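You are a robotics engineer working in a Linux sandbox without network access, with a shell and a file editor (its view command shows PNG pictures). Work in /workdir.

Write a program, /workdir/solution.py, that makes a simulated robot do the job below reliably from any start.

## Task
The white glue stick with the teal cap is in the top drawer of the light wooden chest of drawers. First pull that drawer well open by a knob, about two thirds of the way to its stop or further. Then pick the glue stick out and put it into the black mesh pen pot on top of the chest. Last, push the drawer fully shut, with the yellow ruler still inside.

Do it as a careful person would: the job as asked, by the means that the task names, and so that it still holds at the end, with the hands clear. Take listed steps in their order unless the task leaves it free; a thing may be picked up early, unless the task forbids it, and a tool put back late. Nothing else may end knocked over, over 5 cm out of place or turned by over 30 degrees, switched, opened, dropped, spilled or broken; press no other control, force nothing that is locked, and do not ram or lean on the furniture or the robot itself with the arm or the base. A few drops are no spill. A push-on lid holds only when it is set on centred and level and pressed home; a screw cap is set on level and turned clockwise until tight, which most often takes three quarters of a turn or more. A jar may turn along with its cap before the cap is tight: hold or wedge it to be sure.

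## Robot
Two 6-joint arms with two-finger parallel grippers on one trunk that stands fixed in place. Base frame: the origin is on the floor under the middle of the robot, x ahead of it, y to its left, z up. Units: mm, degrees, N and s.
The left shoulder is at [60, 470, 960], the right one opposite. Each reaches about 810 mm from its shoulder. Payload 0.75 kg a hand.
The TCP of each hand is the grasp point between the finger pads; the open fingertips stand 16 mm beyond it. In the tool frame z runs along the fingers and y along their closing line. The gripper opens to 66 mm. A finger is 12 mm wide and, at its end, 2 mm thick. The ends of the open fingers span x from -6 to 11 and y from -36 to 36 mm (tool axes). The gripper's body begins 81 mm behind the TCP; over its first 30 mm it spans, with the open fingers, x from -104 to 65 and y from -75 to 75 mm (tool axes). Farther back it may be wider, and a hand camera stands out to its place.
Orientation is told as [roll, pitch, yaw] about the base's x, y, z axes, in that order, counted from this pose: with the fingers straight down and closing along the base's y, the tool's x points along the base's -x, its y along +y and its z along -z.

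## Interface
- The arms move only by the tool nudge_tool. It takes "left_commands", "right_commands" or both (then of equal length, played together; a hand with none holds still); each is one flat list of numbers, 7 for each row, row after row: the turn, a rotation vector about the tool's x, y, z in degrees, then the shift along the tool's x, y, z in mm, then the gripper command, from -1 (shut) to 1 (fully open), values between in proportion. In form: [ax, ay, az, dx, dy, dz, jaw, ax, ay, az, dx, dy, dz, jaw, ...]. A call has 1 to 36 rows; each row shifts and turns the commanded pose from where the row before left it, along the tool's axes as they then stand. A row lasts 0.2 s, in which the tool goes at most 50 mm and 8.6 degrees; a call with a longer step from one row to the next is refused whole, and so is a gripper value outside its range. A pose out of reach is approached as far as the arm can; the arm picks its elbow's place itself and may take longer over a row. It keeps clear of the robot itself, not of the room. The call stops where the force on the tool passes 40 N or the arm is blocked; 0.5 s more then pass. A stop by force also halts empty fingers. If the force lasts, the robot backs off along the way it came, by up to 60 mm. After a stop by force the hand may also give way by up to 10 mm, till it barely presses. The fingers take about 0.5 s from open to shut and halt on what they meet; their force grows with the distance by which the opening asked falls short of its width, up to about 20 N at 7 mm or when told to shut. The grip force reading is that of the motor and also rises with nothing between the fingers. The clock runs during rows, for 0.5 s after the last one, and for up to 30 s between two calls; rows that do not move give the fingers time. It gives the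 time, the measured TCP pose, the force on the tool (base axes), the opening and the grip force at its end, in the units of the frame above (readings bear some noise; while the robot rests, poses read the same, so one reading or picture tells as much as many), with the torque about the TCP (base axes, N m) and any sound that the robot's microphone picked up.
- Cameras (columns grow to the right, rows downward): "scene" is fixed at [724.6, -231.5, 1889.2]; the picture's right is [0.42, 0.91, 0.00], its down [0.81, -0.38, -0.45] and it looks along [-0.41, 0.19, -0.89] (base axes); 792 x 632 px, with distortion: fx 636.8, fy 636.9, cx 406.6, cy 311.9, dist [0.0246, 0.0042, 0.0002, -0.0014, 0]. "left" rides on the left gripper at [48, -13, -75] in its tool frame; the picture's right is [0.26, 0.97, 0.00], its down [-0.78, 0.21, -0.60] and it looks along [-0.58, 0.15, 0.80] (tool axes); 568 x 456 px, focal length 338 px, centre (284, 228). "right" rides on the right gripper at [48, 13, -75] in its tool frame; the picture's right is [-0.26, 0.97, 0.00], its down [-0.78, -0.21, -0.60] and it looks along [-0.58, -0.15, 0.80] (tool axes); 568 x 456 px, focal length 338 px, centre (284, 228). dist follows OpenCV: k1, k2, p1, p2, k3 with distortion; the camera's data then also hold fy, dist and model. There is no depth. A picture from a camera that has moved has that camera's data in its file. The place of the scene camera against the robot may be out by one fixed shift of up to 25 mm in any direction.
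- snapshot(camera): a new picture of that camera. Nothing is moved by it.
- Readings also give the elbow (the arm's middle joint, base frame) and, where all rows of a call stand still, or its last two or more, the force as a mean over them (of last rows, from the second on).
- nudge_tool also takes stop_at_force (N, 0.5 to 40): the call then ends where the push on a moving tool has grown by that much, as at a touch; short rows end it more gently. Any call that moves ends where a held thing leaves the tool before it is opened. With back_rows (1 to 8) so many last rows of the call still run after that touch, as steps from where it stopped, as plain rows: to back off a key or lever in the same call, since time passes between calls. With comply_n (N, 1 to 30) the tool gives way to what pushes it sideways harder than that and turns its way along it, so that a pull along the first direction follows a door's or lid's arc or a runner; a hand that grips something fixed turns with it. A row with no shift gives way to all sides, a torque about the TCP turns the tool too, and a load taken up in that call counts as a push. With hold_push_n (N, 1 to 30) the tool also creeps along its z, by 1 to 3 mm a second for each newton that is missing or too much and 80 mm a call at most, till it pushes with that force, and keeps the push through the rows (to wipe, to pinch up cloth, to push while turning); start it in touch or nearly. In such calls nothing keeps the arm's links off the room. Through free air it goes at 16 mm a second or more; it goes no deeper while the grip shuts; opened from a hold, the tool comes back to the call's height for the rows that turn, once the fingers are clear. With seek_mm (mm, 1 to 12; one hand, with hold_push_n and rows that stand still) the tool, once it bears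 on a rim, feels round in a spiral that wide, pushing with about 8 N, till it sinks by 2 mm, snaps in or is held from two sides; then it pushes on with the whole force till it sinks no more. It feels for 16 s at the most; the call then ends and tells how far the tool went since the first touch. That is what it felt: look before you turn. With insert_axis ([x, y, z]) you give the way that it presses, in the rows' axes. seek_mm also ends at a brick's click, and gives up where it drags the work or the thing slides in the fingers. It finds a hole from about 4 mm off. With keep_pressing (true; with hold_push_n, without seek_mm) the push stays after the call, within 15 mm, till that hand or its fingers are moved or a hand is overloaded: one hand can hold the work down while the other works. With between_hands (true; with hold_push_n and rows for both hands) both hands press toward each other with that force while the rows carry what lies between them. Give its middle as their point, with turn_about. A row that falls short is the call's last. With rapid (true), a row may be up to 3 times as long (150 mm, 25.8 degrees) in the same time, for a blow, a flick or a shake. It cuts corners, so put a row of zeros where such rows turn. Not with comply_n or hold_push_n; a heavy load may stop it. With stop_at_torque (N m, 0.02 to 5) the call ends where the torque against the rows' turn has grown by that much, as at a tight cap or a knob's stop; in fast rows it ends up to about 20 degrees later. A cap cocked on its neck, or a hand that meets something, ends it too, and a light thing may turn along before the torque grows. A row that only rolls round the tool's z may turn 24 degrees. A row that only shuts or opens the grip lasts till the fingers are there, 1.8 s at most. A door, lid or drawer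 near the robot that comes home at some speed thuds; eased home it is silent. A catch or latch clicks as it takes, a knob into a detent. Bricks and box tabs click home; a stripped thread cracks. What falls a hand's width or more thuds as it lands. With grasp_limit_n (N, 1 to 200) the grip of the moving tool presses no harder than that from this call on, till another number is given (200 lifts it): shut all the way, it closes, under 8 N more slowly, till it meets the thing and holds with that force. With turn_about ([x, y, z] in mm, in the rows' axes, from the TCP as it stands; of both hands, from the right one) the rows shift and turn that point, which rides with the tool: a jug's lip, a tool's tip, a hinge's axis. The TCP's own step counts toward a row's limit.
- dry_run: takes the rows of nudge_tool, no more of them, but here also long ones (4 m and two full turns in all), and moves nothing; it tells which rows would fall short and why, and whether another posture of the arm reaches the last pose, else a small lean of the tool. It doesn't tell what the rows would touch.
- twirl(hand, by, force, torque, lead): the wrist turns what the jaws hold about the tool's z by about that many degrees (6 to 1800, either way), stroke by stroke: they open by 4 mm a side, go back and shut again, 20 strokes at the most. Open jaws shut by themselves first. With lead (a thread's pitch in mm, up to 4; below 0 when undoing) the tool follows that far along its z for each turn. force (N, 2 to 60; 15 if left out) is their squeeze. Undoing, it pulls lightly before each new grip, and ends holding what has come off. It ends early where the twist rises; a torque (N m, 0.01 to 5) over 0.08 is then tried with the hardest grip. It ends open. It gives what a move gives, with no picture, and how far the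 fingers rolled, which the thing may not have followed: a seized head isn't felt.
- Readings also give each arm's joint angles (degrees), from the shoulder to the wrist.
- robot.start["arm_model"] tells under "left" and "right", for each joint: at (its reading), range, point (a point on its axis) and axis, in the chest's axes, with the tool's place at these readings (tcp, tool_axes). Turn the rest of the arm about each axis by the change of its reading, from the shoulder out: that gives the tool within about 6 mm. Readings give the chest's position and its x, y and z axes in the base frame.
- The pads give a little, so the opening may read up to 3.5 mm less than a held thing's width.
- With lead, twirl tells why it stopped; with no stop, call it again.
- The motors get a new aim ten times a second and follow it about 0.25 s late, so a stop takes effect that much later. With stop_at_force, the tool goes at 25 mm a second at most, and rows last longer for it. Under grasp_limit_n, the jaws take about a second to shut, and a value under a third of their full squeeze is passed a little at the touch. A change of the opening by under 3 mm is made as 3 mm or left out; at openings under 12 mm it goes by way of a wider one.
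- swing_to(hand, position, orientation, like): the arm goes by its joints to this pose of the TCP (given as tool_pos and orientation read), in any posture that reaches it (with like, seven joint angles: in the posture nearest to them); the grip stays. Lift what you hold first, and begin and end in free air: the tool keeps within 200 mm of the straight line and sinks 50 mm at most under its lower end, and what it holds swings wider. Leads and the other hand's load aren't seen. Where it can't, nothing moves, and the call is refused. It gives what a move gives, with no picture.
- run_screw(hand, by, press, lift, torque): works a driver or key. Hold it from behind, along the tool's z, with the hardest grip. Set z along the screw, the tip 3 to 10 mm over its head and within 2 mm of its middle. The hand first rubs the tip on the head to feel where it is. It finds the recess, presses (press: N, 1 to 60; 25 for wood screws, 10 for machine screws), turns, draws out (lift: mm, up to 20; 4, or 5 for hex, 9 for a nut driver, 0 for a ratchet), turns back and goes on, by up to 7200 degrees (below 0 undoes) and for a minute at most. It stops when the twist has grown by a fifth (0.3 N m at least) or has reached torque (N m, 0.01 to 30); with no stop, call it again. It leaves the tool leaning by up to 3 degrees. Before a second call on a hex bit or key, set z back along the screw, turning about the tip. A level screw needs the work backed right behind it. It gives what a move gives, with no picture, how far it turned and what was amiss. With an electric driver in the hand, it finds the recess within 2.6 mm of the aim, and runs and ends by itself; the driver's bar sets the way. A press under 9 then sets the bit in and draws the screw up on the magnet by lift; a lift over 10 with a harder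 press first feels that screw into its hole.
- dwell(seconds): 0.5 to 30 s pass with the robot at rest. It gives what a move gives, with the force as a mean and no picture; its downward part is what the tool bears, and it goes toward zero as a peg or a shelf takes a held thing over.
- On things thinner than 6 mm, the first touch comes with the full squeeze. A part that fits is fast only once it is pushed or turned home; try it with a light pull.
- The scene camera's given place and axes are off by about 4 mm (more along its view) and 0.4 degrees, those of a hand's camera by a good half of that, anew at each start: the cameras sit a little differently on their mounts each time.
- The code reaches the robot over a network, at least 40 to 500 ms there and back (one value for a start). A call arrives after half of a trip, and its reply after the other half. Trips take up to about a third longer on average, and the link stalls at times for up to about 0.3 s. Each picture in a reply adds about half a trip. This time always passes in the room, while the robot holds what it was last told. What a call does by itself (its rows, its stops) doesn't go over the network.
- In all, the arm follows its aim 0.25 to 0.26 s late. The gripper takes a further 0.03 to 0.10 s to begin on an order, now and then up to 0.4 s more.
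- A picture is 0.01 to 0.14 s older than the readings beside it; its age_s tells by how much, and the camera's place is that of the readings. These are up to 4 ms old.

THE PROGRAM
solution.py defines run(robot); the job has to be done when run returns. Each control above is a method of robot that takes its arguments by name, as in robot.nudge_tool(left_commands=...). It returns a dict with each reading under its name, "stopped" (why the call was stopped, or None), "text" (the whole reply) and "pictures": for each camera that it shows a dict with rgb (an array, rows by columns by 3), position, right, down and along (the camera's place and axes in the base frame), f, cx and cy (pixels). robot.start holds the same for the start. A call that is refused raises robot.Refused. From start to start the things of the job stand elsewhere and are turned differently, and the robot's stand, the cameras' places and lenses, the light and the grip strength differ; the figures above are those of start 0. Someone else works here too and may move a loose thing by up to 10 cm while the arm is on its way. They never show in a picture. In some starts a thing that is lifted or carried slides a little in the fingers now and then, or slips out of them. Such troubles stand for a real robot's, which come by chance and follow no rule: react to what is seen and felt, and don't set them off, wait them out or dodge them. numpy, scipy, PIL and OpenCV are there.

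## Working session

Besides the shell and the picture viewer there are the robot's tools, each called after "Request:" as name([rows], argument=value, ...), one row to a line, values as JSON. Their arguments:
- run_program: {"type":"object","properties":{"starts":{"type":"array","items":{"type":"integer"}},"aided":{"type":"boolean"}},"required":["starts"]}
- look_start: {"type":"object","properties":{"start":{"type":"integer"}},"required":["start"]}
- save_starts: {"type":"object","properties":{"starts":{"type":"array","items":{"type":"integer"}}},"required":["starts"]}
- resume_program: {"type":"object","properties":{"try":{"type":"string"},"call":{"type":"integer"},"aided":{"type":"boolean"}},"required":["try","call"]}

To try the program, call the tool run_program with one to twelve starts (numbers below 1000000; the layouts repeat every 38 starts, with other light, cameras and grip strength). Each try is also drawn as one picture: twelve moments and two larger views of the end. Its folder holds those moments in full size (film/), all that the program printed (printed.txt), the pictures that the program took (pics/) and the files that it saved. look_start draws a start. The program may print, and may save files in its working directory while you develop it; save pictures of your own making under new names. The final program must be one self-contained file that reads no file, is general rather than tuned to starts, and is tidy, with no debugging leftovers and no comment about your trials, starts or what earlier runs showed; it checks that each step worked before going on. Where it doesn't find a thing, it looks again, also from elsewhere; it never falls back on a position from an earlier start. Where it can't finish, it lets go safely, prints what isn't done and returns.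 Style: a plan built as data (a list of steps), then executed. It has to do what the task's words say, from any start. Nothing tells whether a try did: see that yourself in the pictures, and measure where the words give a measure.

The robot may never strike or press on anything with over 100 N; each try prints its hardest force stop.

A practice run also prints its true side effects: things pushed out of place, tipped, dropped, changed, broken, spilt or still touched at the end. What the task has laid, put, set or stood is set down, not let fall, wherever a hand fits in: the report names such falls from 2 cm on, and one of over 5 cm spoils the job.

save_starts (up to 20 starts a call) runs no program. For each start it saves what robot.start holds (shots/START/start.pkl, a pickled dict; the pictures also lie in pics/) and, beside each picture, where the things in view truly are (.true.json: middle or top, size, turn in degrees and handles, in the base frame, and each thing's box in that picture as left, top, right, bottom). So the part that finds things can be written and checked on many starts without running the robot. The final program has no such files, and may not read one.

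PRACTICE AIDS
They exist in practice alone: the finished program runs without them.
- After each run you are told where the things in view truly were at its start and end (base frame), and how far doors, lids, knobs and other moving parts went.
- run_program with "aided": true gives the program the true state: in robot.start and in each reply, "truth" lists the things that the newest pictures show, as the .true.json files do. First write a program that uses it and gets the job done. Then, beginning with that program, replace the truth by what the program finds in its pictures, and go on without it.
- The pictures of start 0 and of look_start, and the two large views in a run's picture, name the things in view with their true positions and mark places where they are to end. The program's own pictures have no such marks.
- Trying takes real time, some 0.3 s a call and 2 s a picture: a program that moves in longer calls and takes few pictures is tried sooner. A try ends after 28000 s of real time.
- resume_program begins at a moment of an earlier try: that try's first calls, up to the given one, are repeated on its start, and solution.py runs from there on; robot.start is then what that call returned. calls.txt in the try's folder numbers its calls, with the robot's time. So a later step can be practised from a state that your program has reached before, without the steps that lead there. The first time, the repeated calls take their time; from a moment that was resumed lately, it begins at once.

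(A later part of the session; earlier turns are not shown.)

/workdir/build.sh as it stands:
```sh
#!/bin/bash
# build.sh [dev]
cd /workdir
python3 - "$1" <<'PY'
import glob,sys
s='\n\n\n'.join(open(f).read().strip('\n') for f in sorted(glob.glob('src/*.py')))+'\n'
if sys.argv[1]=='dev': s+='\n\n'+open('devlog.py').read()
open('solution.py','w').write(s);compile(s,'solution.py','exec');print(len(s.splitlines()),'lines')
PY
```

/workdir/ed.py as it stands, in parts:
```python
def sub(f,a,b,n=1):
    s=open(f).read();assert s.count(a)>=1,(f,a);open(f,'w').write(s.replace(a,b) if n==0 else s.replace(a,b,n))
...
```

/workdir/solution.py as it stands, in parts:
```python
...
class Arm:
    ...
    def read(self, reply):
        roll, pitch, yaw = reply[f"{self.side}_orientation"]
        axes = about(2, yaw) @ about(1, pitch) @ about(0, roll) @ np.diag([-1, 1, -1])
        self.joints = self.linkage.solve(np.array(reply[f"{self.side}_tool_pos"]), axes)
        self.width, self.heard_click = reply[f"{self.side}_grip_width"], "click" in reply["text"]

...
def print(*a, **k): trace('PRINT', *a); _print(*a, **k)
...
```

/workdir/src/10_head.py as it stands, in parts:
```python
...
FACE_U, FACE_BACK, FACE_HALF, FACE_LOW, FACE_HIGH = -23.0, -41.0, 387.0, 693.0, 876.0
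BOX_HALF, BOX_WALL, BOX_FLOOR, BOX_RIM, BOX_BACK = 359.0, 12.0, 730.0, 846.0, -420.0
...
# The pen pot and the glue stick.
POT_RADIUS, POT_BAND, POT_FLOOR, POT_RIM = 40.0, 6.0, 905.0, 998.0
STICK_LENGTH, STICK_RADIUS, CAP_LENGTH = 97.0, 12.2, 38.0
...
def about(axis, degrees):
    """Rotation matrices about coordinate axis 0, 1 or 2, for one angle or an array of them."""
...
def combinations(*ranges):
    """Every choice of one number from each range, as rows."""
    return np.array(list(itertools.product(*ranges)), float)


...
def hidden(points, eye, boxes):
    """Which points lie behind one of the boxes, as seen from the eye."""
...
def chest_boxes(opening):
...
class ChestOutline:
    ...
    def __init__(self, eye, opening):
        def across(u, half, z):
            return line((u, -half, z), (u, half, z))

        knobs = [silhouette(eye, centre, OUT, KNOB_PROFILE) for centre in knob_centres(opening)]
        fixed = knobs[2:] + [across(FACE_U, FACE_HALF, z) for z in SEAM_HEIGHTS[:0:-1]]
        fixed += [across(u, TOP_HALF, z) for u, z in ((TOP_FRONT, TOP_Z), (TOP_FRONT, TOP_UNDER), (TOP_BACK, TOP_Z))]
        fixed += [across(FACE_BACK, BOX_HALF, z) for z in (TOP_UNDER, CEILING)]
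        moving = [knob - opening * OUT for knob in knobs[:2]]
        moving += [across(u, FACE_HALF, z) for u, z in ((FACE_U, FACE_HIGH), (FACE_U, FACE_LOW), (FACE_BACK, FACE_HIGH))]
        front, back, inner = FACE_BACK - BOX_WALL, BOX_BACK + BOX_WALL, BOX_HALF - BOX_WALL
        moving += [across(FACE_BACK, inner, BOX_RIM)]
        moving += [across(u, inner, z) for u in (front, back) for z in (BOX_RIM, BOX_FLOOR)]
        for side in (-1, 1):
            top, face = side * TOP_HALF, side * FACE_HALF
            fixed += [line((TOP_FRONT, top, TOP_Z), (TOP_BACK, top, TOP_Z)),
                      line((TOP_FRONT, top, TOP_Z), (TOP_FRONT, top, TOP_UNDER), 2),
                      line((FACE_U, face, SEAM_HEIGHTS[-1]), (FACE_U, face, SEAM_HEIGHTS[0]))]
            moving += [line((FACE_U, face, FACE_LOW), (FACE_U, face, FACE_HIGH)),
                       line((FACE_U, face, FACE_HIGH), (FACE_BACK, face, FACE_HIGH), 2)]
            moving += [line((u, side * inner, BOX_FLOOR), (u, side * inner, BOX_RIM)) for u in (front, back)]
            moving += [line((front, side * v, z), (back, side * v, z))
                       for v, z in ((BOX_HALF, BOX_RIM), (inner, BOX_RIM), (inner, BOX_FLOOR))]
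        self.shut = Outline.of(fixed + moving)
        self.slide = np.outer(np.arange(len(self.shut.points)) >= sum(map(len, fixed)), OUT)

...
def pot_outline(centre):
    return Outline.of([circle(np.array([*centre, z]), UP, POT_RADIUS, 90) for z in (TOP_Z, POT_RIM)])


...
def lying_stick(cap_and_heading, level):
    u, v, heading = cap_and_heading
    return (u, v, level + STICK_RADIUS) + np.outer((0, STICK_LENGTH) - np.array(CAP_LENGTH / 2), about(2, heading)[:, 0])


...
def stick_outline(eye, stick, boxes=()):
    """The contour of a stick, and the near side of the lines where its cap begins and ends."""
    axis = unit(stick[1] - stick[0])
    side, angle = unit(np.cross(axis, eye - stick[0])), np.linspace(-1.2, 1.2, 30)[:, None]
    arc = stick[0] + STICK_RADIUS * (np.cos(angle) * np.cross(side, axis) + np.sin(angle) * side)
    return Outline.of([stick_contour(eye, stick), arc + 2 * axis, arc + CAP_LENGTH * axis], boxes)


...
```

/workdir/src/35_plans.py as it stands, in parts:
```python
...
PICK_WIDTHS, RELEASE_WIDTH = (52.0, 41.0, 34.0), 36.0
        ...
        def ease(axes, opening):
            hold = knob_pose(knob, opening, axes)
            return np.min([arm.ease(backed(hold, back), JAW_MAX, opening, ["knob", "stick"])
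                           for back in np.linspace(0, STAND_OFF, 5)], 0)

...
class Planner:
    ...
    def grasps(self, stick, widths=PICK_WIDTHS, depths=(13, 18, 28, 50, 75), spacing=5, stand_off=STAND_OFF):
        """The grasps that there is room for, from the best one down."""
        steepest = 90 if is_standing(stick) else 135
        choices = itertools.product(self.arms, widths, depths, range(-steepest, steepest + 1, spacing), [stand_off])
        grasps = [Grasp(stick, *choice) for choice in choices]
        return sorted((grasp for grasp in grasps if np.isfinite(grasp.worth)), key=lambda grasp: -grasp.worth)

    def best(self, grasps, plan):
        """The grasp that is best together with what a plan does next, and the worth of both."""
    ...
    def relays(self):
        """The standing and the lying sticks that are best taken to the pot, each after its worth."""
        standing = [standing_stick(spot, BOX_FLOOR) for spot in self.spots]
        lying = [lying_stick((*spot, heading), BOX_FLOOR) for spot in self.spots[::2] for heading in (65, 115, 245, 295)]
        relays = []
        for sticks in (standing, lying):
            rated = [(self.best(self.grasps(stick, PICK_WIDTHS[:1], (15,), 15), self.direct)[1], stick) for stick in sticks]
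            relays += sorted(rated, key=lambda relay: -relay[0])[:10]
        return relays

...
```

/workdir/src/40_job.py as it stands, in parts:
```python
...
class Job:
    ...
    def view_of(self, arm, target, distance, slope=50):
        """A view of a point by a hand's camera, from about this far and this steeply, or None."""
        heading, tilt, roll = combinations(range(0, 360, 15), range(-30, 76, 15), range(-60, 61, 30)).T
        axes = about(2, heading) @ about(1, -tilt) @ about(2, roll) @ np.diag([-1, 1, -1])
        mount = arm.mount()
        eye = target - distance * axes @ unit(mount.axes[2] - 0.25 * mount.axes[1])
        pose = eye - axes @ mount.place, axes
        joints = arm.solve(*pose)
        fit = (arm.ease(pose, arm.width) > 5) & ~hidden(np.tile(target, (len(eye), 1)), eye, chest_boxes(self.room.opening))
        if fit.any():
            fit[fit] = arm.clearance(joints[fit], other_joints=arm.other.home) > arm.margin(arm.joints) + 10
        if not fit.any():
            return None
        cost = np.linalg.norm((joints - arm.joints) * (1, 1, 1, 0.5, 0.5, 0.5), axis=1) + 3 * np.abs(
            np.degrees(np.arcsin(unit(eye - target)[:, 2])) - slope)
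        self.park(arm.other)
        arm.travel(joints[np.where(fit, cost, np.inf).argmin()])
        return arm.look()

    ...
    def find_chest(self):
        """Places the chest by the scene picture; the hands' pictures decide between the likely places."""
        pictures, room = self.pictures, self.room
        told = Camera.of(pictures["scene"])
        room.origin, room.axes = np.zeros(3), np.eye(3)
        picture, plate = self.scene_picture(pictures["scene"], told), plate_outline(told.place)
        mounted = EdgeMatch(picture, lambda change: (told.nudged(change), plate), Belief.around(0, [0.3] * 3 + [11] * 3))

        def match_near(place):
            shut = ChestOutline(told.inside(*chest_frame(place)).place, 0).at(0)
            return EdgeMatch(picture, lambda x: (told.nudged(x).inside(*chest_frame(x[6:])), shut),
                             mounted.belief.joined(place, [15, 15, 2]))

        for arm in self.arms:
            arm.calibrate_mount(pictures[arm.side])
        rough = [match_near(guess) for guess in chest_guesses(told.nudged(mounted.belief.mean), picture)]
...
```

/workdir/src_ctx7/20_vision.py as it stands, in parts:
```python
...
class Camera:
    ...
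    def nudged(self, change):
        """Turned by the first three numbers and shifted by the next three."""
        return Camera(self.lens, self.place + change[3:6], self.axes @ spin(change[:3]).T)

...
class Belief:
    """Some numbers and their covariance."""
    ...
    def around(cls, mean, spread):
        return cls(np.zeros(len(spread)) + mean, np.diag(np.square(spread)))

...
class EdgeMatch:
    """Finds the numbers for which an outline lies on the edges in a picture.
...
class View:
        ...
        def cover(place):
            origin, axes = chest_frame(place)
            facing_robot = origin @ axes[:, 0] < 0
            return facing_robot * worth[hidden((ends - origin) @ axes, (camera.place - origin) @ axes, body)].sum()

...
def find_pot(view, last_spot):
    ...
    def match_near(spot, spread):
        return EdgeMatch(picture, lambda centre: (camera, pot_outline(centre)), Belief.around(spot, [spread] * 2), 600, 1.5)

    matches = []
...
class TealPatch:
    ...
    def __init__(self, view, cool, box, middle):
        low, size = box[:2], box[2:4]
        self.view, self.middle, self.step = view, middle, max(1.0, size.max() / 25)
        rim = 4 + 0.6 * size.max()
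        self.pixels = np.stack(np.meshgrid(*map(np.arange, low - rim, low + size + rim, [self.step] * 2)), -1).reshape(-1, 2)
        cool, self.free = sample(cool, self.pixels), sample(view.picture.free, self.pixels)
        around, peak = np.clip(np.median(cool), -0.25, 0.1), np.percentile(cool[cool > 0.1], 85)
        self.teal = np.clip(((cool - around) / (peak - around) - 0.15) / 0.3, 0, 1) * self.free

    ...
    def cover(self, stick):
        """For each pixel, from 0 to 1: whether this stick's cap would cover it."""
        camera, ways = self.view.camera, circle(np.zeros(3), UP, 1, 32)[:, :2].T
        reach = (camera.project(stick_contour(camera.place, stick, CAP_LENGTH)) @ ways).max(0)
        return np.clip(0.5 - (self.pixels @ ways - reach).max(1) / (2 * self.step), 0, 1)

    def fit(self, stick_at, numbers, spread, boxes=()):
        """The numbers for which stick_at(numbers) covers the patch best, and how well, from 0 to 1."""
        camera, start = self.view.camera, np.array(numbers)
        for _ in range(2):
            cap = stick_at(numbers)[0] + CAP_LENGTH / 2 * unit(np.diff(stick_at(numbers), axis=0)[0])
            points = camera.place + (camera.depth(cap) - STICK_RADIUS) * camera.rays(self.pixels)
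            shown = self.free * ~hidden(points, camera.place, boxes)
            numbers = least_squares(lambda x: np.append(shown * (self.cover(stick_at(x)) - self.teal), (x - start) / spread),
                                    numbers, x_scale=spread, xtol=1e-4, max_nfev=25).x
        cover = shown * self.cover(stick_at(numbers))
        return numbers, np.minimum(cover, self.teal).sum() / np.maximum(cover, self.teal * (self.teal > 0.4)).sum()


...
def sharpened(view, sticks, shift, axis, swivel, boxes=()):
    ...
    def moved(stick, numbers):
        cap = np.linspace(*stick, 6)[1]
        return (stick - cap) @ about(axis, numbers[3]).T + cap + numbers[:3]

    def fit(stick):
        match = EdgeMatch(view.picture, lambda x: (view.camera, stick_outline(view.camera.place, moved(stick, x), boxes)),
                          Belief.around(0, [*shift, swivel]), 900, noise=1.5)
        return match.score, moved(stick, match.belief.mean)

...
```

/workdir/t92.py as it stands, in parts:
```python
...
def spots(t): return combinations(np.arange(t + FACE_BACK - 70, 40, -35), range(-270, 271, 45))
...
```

```bash
cd /workdir; ./build.sh; python3 - <<'E'
import re,ast,collections
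s=open('solution.py').read()
for i,l in enumerate(s.split('\n'),1):
    if len(l)>120: print(i,len(l),l.strip()[:70])
names=collections.Counter(re.findall(r'[A-Za-z_][A-Za-z_0-9]*',s))
t=ast.parse(s)
d=set()
for n in ast.walk(t):
    if isinstance(n,(ast.FunctionDef,ast.ClassDef)): d.add(n.name)
    if isinstance(n,ast.Name) and isinstance(n.ctx,ast.Store): d.add(n.id)
    if isinstance(n,ast.Attribute) and isinstance(n.ctx,ast.Store): d.add(n.attr)
    if isinstance(n,ast.arg): d.add(n.arg)
print([x for x in d if names[x]<2])
E
python3 -m pyflakes solution.py 2>&1 | head
```

```text
1722 lines
201 121 moving += [across(u, FACE_HALF, z) for u, z in ((FACE_U, FACE_HIGH), (
241 121 return (u, v, level + STICK_RADIUS) + np.outer((0, STICK_LENGTH) - np.
557 124 return EdgeMatch(picture, lambda centre: (camera, pot_outline(centre))
582 125 self.pixels = np.stack(np.meshgrid(*map(np.arange, low - rim, low + si
608 125 numbers = least_squares(lambda x: np.append(shown * (self.cover(stick_
645 122 match = EdgeMatch(view.picture, lambda x: (view.camera, stick_outline(
1273 121 lying = [lying_stick((*spot, heading), BOX_FLOOR) for spot in self.spo
1276 124 rated = [(self.best(self.grasps(stick, PICK_WIDTHS[:1], (15,), 15), se
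1348 124 fit = (arm.ease(pose, arm.width) > 5) & ~hidden(np.tile(target, (len(e
1400 121 mounted = EdgeMatch(picture, lambda change: (told.nudged(change), plat
['POT_BAND']
python3.13: No module named pyflakes
```

```bash
cd /workdir; python3 - <<'E'
from ed import *
P='/workdir/src/35_plans.py'
sub(H,"POT_RADIUS, POT_BAND, POT_FLOOR, POT_RIM = 40.0, 6.0, 905.0, 998.0","POT_RADIUS, POT_FLOOR, POT_RIM = 40.0, 905.0, 998.0")
sub(H,'''        moving += [across(u, FACE_HALF, z) for u, z in ((FACE_U, FACE_HIGH), (FACE_U, FACE_LOW), (FACE_BACK, FACE_HIGH))]
''','''        moving += [across(u, FACE_HALF, z)
                   for u, z in ((FACE_U, FACE_HIGH), (FACE_U, FACE_LOW), (FACE_BACK, FACE_HIGH))]
''')
sub(H,'''    return (u, v, level + STICK_RADIUS) + np.outer((0, STICK_LENGTH) - np.array(CAP_LENGTH / 2), about(2, heading)[:, 0])
''','''    ends = np.array([0, STICK_LENGTH]) - CAP_LENGTH / 2
    return (u, v, level + STICK_RADIUS) + np.outer(ends, about(2, heading)[:, 0])
''')
sub(V,'''        return EdgeMatch(picture, lambda centre: (camera, pot_outline(centre)), Belief.around(spot, [spread] * 2), 600, 1.5)
''','''        prior = Belief.around(spot, [spread] * 2)
        return EdgeMatch(picture, lambda centre: (camera, pot_outline(centre)), prior, 600, noise=1.5)
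''')
sub(V,'''        self.pixels = np.stack(np.meshgrid(*map(np.arange, low - rim, low + size + rim, [self.step] * 2)), -1).reshape(-1, 2)
''','''        self.pixels = combinations(*map(np.arange, low - rim, low + size + rim, [self.step] * 2))
''')
sub(V,'''            numbers = least_squares(lambda x: np.append(shown * (self.cover(stick_at(x)) - self.teal), (x - start) / spread),
                                    numbers, x_scale=spread, xtol=1e-4, max_nfev=25).x
''','''            numbers = least_squares(misses, numbers, x_scale=spread, xtol=1e-4, max_nfev=25, args=[shown]).x
''')
sub(V,'''        camera, start = self.view.camera, np.array(numbers)
''','''        def misses(tried, shown):
            return np.append(shown * (self.cover(stick_at(tried)) - self.teal), (tried - start) / spread)

        camera, start = self.view.camera, np.array(numbers)
''')
sub(V,'''        match = EdgeMatch(view.picture, lambda x: (view.camera, stick_outline(view.camera.place, moved(stick, x), boxes)),
''','''        camera = view.camera
        match = EdgeMatch(view.picture, lambda x: (camera, stick_outline(camera.place, moved(stick, x), boxes)),
''')
sub(P,'''        lying = [lying_stick((*spot, heading), BOX_FLOOR) for spot in self.spots[::2] for heading in (65, 115, 245, 295)]
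''','''        lying = [lying_stick((*spot, heading), BOX_FLOOR)
                 for spot in self.spots[::2] for heading in (65, 115, 245, 295)]
''')
sub(P,'''            rated = [(self.best(self.grasps(stick, PICK_WIDTHS[:1], (15,), 15), self.direct)[1], stick) for stick in sticks]
            relays += sorted(rated, key=lambda relay: -relay[0])[:10]
''','''            worths = [self.best(self.grasps(stick, PICK_WIDTHS[:1], (15,), 15), self.direct)[1] for stick in sticks]
            relays += sorted(zip(worths, sticks), key=lambda relay: -relay[0])[:10]
''')
sub(J,'''        fit = (arm.ease(pose, arm.width) > 5) & ~hidden(np.tile(target, (len(eye), 1)), eye, chest_boxes(self.room.opening))
''','''        in_sight = ~hidden(np.tile(target, (len(eye), 1)), eye, chest_boxes(self.room.opening))
        fit = in_sight & (arm.ease(pose, arm.width) > 5)
''')
sub(J,'''        mounted = EdgeMatch(picture, lambda change: (told.nudged(change), plate), Belief.around(0, [0.3] * 3 + [11] * 3))
''','''        mounted = EdgeMatch(picture, lambda x: (told.nudged(x), plate), Belief.around(0, [0.3] * 3 + [11] * 3))
''')
E
sed -i 's/^SAB = .*/SAB = [None, False]/' devlog.py; ./build.sh dev; sed -n '/def hidden/,/^# ---/p' src/10_head.py | head -12; mkdir -p src_ctx7b; cp src/* src_ctx7b
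```

```text
1833 lines
def hidden(points, eye, boxes):
    """Which points lie behind one of the boxes, as seen from the eye."""
    if not len(boxes):
        return np.zeros(len(points), bool)
    ray = (eye - points)[:, None] + 1e-9
    low = (boxes[:, 0] + 0.7 - points[:, None]) / ray
    high = (boxes[:, 1] - 0.7 - points[:, None]) / ray
    enter, leave = np.minimum(low, high).max(2), np.maximum(low, high).min(2)
    return ((enter < leave) & (leave > 0) & (enter < 1)).any(1)


# ---------------------------------------------------------------- shapes
```

Request:
run_program(starts=[38,39,40,41,42,43,44,45,46,47,48,49])

```text
start 38: the program ran to its end; ended at 301 s after 118 calls; force stops 0; side effects: none; picture: runs/036_start38/film.png
truly, at the start (base frame, mm): top chest drawer middle [818.0, 110.0, 767.0], slid to 0.0 (shut 0.0, open 343.0); pen pot middle [550.0, 218.0, 949.0], turned -105.0 degrees
truly, at the end (base frame, mm): top chest drawer middle [818.0, 110.0, 767.0], slid to 0.0 (shut 0.0, open 343.0); glue stick middle [549.0, 214.0, 952.0], turned -56.0 degrees; pen pot middle [550.0, 218.0, 949.0], turned -105.0 degrees; desk fan vanes middle [701.0, 305.0, 1165.0], turned to 0.0 degrees (shut 0.0, open 180.0)
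truly, parts that move: top chest drawer slides from 0 (shut) to 343 (open) mm: 0 at the start, 0 to 276 on the way, 0 at the end; desk fan speed dial turns from 0 (shut) to 120 (open) degrees: 0 at the start, 0 to 0 on the way, 0 at the end; dial turns from 0 (shut) to 355 (open) degrees: 0 at the start, 0 to 0 on the way, 0 at the end; second chest drawer slides from 0 (shut) to 343 (open) mm: 0 at the start, 0 to 0 on the way, 0 at the end; desk fan vanes turns from 0 (shut) to 180 (open) degrees: 0 at the start, 0 to 0 on the way, 0 at the end
Done.

start 39: the program ran to its end; ended at 356 s after 137 calls; force stops 0; side effects: none; picture: runs/036_start39/film.png
truly, at the start (base frame, mm): top chest drawer middle [711.0, 146.0, 767.0], slid to 0.0 (shut 0.0, open 343.0); pen pot middle [604.0, 103.0, 949.0], turned -83.0 degrees; desk fan vanes middle [595.0, 340.0, 1165.0], turned to 0.0 degrees (shut 0.0, open 180.0); desk fan speed dial middle [575.0, 320.0, 947.0], turned to 0.0 degrees (shut 0.0, open 120.0); desk fan middle [624.0, 370.0, 1099.0], turned -45.0 degrees
truly, at the end (base frame, mm): top chest drawer middle [711.0, 146.0, 767.0], slid to -0.0 (shut 0.0, open 343.0); glue stick middle [599.0, 102.0, 952.0], turned 134.0 degrees; pen pot middle [604.0, 103.0, 949.0], turned -83.0 degrees; desk fan vanes middle [595.0, 340.0, 1165.0], turned to 0.0 degrees (shut 0.0, open 180.0); desk fan speed dial middle [575.0, 320.0, 947.0], turned to 0.0 degrees (shut 0.0, open 120.0); desk fan middle [624.0, 370.0, 1099.0], turned -45.0 degrees
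truly, parts that move: top chest drawer slides from 0 (shut) to 343 (open) mm: 0 at the start, 0 to 227.5 on the way, -0 at the end; desk fan vanes turns from 0 (shut) to 180 (open) degrees: 0 at the start, 0 to 0 on the way, 0 at the end; desk fan speed dial turns from 0 (shut) to 120 (open) degrees: 0 at the start, 0 to 0 on the way, 0 at the end; dial turns from 0 (shut) to 355 (open) degrees: 0 at the start, 0 to 0 on the way, 0 at the end; second chest drawer slides from 0 (shut) to 343 (open) mm: 0 at the start, 0 to 0 on the way, 0 at the end
Done.

start 40: the program ran to its end; ended at 277 s after 93 calls; force stops 3, the hardest at 40 N; side effects: none; picture: runs/036_start40/film.png
truly, at the start (base frame, mm): top chest drawer middle [711.0, 75.0, 767.0], slid to 0.0 (shut 0.0, open 343.0); pen pot middle [471.0, 174.0, 949.0], turned -30.0 degrees; desk fan vanes middle [595.0, 270.0, 1165.0], turned to 0.0 degrees (shut 0.0, open 180.0); desk fan speed dial middle [575.0, 249.0, 947.0], turned to 0.0 degrees (shut 0.0, open 120.0); desk fan middle [624.0, 299.0, 1099.0], turned -45.0 degrees
truly, at the end (base frame, mm): top chest drawer middle [711.0, 75.0, 767.0], slid to -0.0 (shut 0.0, open 343.0); glue stick middle [473.0, 193.0, 952.0], turned 130.0 degrees; pen pot middle [471.0, 174.0, 949.0], turned -30.0 degrees; desk fan vanes middle [595.0, 270.0, 1165.0], turned to 0.0 degrees (shut 0.0, open 180.0); desk fan cord middle [571.0, 521.0, 909.0]; desk fan middle [624.0, 299.0, 1099.0], turned -45.0 degrees; desk fan speed dial middle [575.0, 249.0, 947.0], turned to 0.0 degrees (shut 0.0, open 120.0)
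truly, parts that move: top chest drawer slides from 0 (shut) to 343 (open) mm: 0 at the start, 0 to 227.4 on the way, -0 at the end; desk fan vanes turns from 0 (shut) to 180 (open) degrees: 0 at the start, 0 to 0 on the way, 0 at the end; desk fan speed dial turns from 0 (shut) to 120 (open) degrees: 0 at the start, 0 to 0 on the way, 0 at the end; dial turns from 0 (shut) to 355 (open) degrees: 0 at the start, 0 to 0 on the way, 0 at the end; second chest drawer slides from 0 (shut) to 343 (open) mm: 0 at the start, 0 to 0 on the way, 0 at the end
Done.

start 41: the program ran to its end; ended at 434 s after 171 calls; force stops 4, the hardest at 40 N; side effects: none; picture: runs/036_start41/film.png
truly, at the start (base frame, mm): top chest drawer middle [853.0, 75.0, 767.0], slid to 0.0 (shut 0.0, open 343.0); pen pot middle [641.0, 128.0, 949.0], turned 79.0 degrees; desk fan plug middle [670.0, 670.0, 1000.0], turned -45.0 degrees
truly, at the end (base frame, mm): top chest drawer middle [853.0, 75.0, 767.0], slid to -0.0 (shut 0.0, open 343.0); glue stick middle [652.0, 122.0, 952.0], turned -83.0 degrees; pen pot middle [641.0, 128.0, 949.0], turned 79.0 degrees
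truly, parts that move: top chest drawer slides from 0 (shut) to 343 (open) mm: 0 at the start, 0 to 343 on the way, -0 at the end; desk fan vanes turns from 0 (shut) to 180 (open) degrees: 0 at the start, 0 to 0 on the way, 0 at the end; desk fan speed dial turns from 0 (shut) to 120 (open) degrees: 0 at the start, 0 to 0 on the way, 0 at the end; dial turns from 0 (shut) to 355 (open) degrees: 0 at the start, 0 to 0 on the way, 0 at the end; second chest drawer slides from 0 (shut) to 343 (open) mm: 0 at the start, 0 to 0 on the way, 0 at the end
Done.

start 42: the program ran to its end; ended at 308 s after 132 calls; force stops 1, the hardest at 40 N; side effects: none; picture: runs/036_start42/film.png
truly, at the start (base frame, mm): top chest drawer middle [853.0, 217.0, 767.0], slid to 0.0 (shut 0.0, open 343.0); pen pot middle [710.0, 235.0, 949.0], turned 105.0 degrees
truly, at the end (base frame, mm): top chest drawer middle [853.0, 217.0, 767.0], slid to -0.0 (shut 0.0, open 343.0); glue stick middle [713.0, 231.0, 952.0], turned -166.0 degrees; pen pot middle [710.0, 234.0, 949.0], turned 105.0 degrees; desk fan vanes middle [736.0, 411.0, 1165.0], turned to 0.0 degrees (shut 0.0, open 180.0)
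truly, parts that move: top chest drawer slides from 0 (shut) to 343 (open) mm: 0 at the start, 0 to 332.2 on the way, -0 at the end; desk fan speed dial turns from 0 (shut) to 120 (open) degrees: 0 at the start, 0 to 0 on the way, 0 at the end; dial turns from 0 (shut) to 355 (open) degrees: 0 at the start, 0 to 0 on the way, 0 at the end; second chest drawer slides from 0 (shut) to 343 (open) mm: 0 at the start, 0 to 0 on the way, 0 at the end; desk fan vanes turns from 0 (shut) to 180 (open) degrees: 0 at the start, 0 to 0 on the way, 0 at the end
put the glue stick into the pen pot: the pictures do not show it
Done.

start 43: the program ran to its end; ended at 317 s after 124 calls; force stops 7, the hardest at 40 N; side effects: none; picture: runs/036_start43/film.png
truly, at the start (base frame, mm): top chest drawer middle [853.0, 217.0, 767.0], slid to 0.0 (shut 0.0, open 343.0); pen pot middle [597.0, 339.0, 949.0], turned 162.0 degrees
truly, at the end (base frame, mm): top chest drawer middle [853.0, 217.0, 767.0], slid to -0.0 (shut 0.0, open 343.0); glue stick middle [602.0, 343.0, 952.0], turned 121.0 degrees; pen pot middle [597.0, 339.0, 949.0], turned 162.0 degrees; desk fan vanes middle [736.0, 411.0, 1165.0], turned to 0.0 degrees (shut 0.0, open 180.0)
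truly, parts that move: top chest drawer slides from 0 (shut) to 343 (open) mm: 0 at the start, 0 to 274.4 on the way, -0 at the end; desk fan speed dial turns from 0 (shut) to 120 (open) degrees: 0 at the start, 0 to 0 on the way, 0 at the end; dial turns from 0 (shut) to 355 (open) degrees: 0 at the start, 0 to 0 on the way, 0 at the end; second chest drawer slides from 0 (shut) to 343 (open) mm: 0 at the start, 0 to 0 on the way, 0 at the end; desk fan vanes turns from 0 (shut) to 180 (open) degrees: 0 at the start, 0 to 0 on the way, 0 at the end
Done.

start 44: the program ran to its end; ended at 432 s after 181 calls; force stops 0; side effects: pen pot tipped; glue stick on the floor; pen pot was pushed out of place; picture: runs/036_start44/film.png
truly, at the start (base frame, mm): top chest drawer middle [853.0, 217.0, 767.0], slid to 0.0 (shut 0.0, open 343.0); pen pot middle [576.0, 325.0, 949.0], turned -67.0 degrees
truly, at the end (base frame, mm): top chest drawer middle [619.0, -18.0, 767.0], slid to 331.3 (shut 0.0, open 343.0); pen pot middle [530.0, 266.0, 770.0], turned -38.0 degrees; desk fan vanes middle [736.0, 411.0, 1165.0], turned to 0.0 degrees (shut 0.0, open 180.0)
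truly, parts that move: top chest drawer slides from 0 (shut) to 343 (open) mm: 0 at the start, 0 to 331.3 on the way, 331.3 at the end; desk fan speed dial turns from 0 (shut) to 120 (open) degrees: 0 at the start, 0 to 0 on the way, 0 at the end; dial turns from 0 (shut) to 355 (open) degrees: 0 at the start, 0 to 0 on the way, 0 at the end; second chest drawer slides from 0 (shut) to 343 (open) mm: 0 at the start, 0 to 0 on the way, 0 at the end; desk fan vanes turns from 0 (shut) to 180 (open) degrees: 0 at the start, 0 to 0 on the way, 0 at the end
put the glue stick into the pen pot: the pictures do not show it
put the glue stick into the pen pot: it slipped out of the fingers
find the glue stick: the pictures do not show it
find the glue stick: the pictures do not show it
find the glue stick: the pictures do not show it
find the glue stick: the pictures do not show it
find the glue stick: the pictures do not show it
find the glue stick: the pictures do not show it
find the glue stick: the pictures do not show it
find the glue stick: the pictures do not show it
Not done: find the glue stick; pick the glue stick out; put the glue stick into the pen pot; push the drawer fully shut; take the hands clear

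start 45: the program ran to its end; ended at 219 s after 89 calls; force stops 2, the hardest at 40 N; side effects: none; picture: runs/036_start45/film.png
truly, at the start (base frame, mm): top chest drawer middle [888.0, 110.0, 767.0], slid to 0.0 (shut 0.0, open 343.0); pen pot middle [660.0, 231.0, 949.0], turned 54.0 degrees
truly, at the end (base frame, mm): top chest drawer middle [888.0, 110.0, 767.0], slid to -0.0 (shut 0.0, open 343.0); glue stick middle [672.0, 230.0, 952.0], turned 14.0 degrees; pen pot middle [660.0, 231.0, 949.0], turned 54.0 degrees
truly, parts that move: top chest drawer slides from 0 (shut) to 343 (open) mm: 0 at the start, 0 to 274.8 on the way, -0 at the end; desk fan speed dial turns from 0 (shut) to 120 (open) degrees: 0 at the start, 0 to 0 on the way, 0 at the end; desk fan vanes turns from 0 (shut) to 180 (open) degrees: 0 at the start, 0 to 0 on the way, 0 at the end; dial turns from 0 (shut) to 355 (open) degrees: 0 at the start, 0 to 0 on the way, 0 at the end; second chest drawer slides from 0 (shut) to 343 (open) mm: 0 at the start, 0 to 0 on the way, 0 at the end
Done.

start 46: the program ran to its end; ended at 261 s after 111 calls; force stops 0; side effects: none; picture: runs/036_start46/film.png
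truly, at the start (base frame, mm): top chest drawer middle [782.0, 75.0, 767.0], slid to 0.0 (shut 0.0, open 343.0); pen pot middle [657.0, 76.0, 949.0], turned 110.0 degrees; desk fan plug middle [599.0, 670.0, 1000.0], turned -45.0 degrees; desk fan vanes middle [666.0, 270.0, 1165.0], turned to 0.0 degrees (shut 0.0, open 180.0); desk fan cord middle [642.0, 521.0, 909.0]
truly, at the end (base frame, mm): top chest drawer middle [782.0, 75.0, 767.0], slid to -0.0 (shut 0.0, open 343.0); glue stick middle [657.0, 69.0, 952.0], turned 179.0 degrees; pen pot middle [653.0, 75.0, 949.0], turned 108.0 degrees; desk fan plug middle [599.0, 670.0, 1000.0], turned -45.0 degrees; desk fan vanes middle [666.0, 270.0, 1165.0], turned to 0.0 degrees (shut 0.0, open 180.0); desk fan cord middle [642.0, 521.0, 909.0]
truly, parts that move: top chest drawer slides from 0 (shut) to 343 (open) mm: 0 at the start, 0 to 272.9 on the way, -0 at the end; desk fan vanes turns from 0 (shut) to 180 (open) degrees: 0 at the start, 0 to 0 on the way, 0 at the end; desk fan speed dial turns from 0 (shut) to 120 (open) degrees: 0 at the start, 0 to 0 on the way, 0 at the end; dial turns from 0 (shut) to 355 (open) degrees: 0 at the start, 0 to 0 on the way, 0 at the end; second chest drawer slides from 0 (shut) to 343 (open) mm: 0 at the start, 0 to 0 on the way, 0 at the end
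Done.

start 47: the program ran to its end; ended at 233 s after 91 calls; force stops 3, the hardest at 40 N; side effects: none; picture: runs/036_start47/film.png
truly, at the start (base frame, mm): top chest drawer middle [782.0, 146.0, 767.0], slid to 0.0 (shut 0.0, open 343.0); pen pot middle [701.0, 117.0, 949.0], turned 127.0 degrees; desk fan vanes middle [666.0, 340.0, 1165.0], turned to 0.0 degrees (shut 0.0, open 180.0); desk fan speed dial middle [645.0, 320.0, 947.0], turned to 0.0 degrees (shut 0.0, open 120.0)
truly, at the end (base frame, mm): top chest drawer middle [782.0, 146.0, 767.0], slid to -0.0 (shut 0.0, open 343.0); glue stick middle [707.0, 110.0, 952.0], turned 152.0 degrees; pen pot middle [698.0, 116.0, 949.0], turned 125.0 degrees; desk fan vanes middle [666.0, 340.0, 1165.0], turned to 0.0 degrees (shut 0.0, open 180.0); desk fan speed dial middle [645.0, 320.0, 947.0], turned to 0.0 degrees (shut 0.0, open 120.0); desk fan middle [695.0, 370.0, 1099.0], turned -45.0 degrees
truly, parts that move: top chest drawer slides from 0 (shut) to 343 (open) mm: 0 at the start, 0 to 266.3 on the way, -0 at the end; desk fan vanes turns from 0 (shut) to 180 (open) degrees: 0 at the start, 0 to 0 on the way, 0 at the end; desk fan speed dial turns from 0 (shut) to 120 (open) degrees: 0 at the start, 0 to 0 on the way, 0 at the end; dial turns from 0 (shut) to 355 (open) degrees: 0 at the start, 0 to 0 on the way, 0 at the end; second chest drawer slides from 0 (shut) to 343 (open) mm: 0 at the start, 0 to 0 on the way, 0 at the end
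Done.

start 48: the program ran to its end; ended at 278 s after 108 calls; force stops 4, the hardest at 40 N; side effects: none; picture: runs/036_start48/film.png
truly, at the start (base frame, mm): top chest drawer middle [853.0, 146.0, 767.0], slid to 0.0 (shut 0.0, open 343.0); pen pot middle [707.0, 158.0, 949.0], turned -95.0 degrees
truly, at the end (base frame, mm): top chest drawer middle [853.0, 146.0, 767.0], slid to -0.0 (shut 0.0, open 343.0); glue stick middle [709.0, 155.0, 952.0], turned 171.0 degrees; pen pot middle [707.0, 158.0, 949.0], turned -95.0 degrees
truly, parts that move: top chest drawer slides from 0 (shut) to 343 (open) mm: 0 at the start, 0 to 265 on the way, -0 at the end; desk fan speed dial turns from 0 (shut) to 120 (open) degrees: 0 at the start, 0 to 0 on the way, 0 at the end; dial turns from 0 (shut) to 355 (open) degrees: 0 at the start, 0 to 0 on the way, 0 at the end; second chest drawer slides from 0 (shut) to 343 (open) mm: 0 at the start, 0 to 0 on the way, 0 at the end; desk fan vanes turns from 0 (shut) to 180 (open) degrees: 0 at the start, 0 to 0 on the way, 0 at the end
pick the glue stick out: it slipped out of the fingers
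Done.

start 49: the program ran to its end; ended at 347 s after 148 calls; force stops 3, the hardest at 40 N; side effects: none; picture: runs/036_start49/film.png
truly, at the start (base frame, mm): top chest drawer middle [818.0, 110.0, 767.0], slid to 0.0 (shut 0.0, open 343.0); pen pot middle [657.0, 127.0, 949.0], turned -75.0 degrees
truly, at the end (base frame, mm): top chest drawer middle [818.0, 110.0, 767.0], slid to 0.0 (shut 0.0, open 343.0); glue stick middle [659.0, 127.0, 952.0], turned 58.0 degrees; pen pot middle [659.0, 130.0, 949.0], turned -76.0 degrees; desk fan vanes middle [701.0, 305.0, 1165.0], turned to 0.0 degrees (shut 0.0, open 180.0)
truly, parts that move: top chest drawer slides from 0 (shut) to 343 (open) mm: 0 at the start, 0 to 267.1 on the way, 0 at the end; desk fan speed dial turns from 0 (shut) to 120 (open) degrees: 0 at the start, 0 to 0 on the way, 0 at the end; dial turns from 0 (shut) to 355 (open) degrees: 0 at the start, 0 to 0 on the way, 0 at the end; second chest drawer slides from 0 (shut) to 343 (open) mm: 0 at the start, 0 to 0 on the way, 0 at the end; desk fan vanes turns from 0 (shut) to 180 (open) degrees: 0 at the start, 0 to 0 on the way, 0 at the end
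Done.
```

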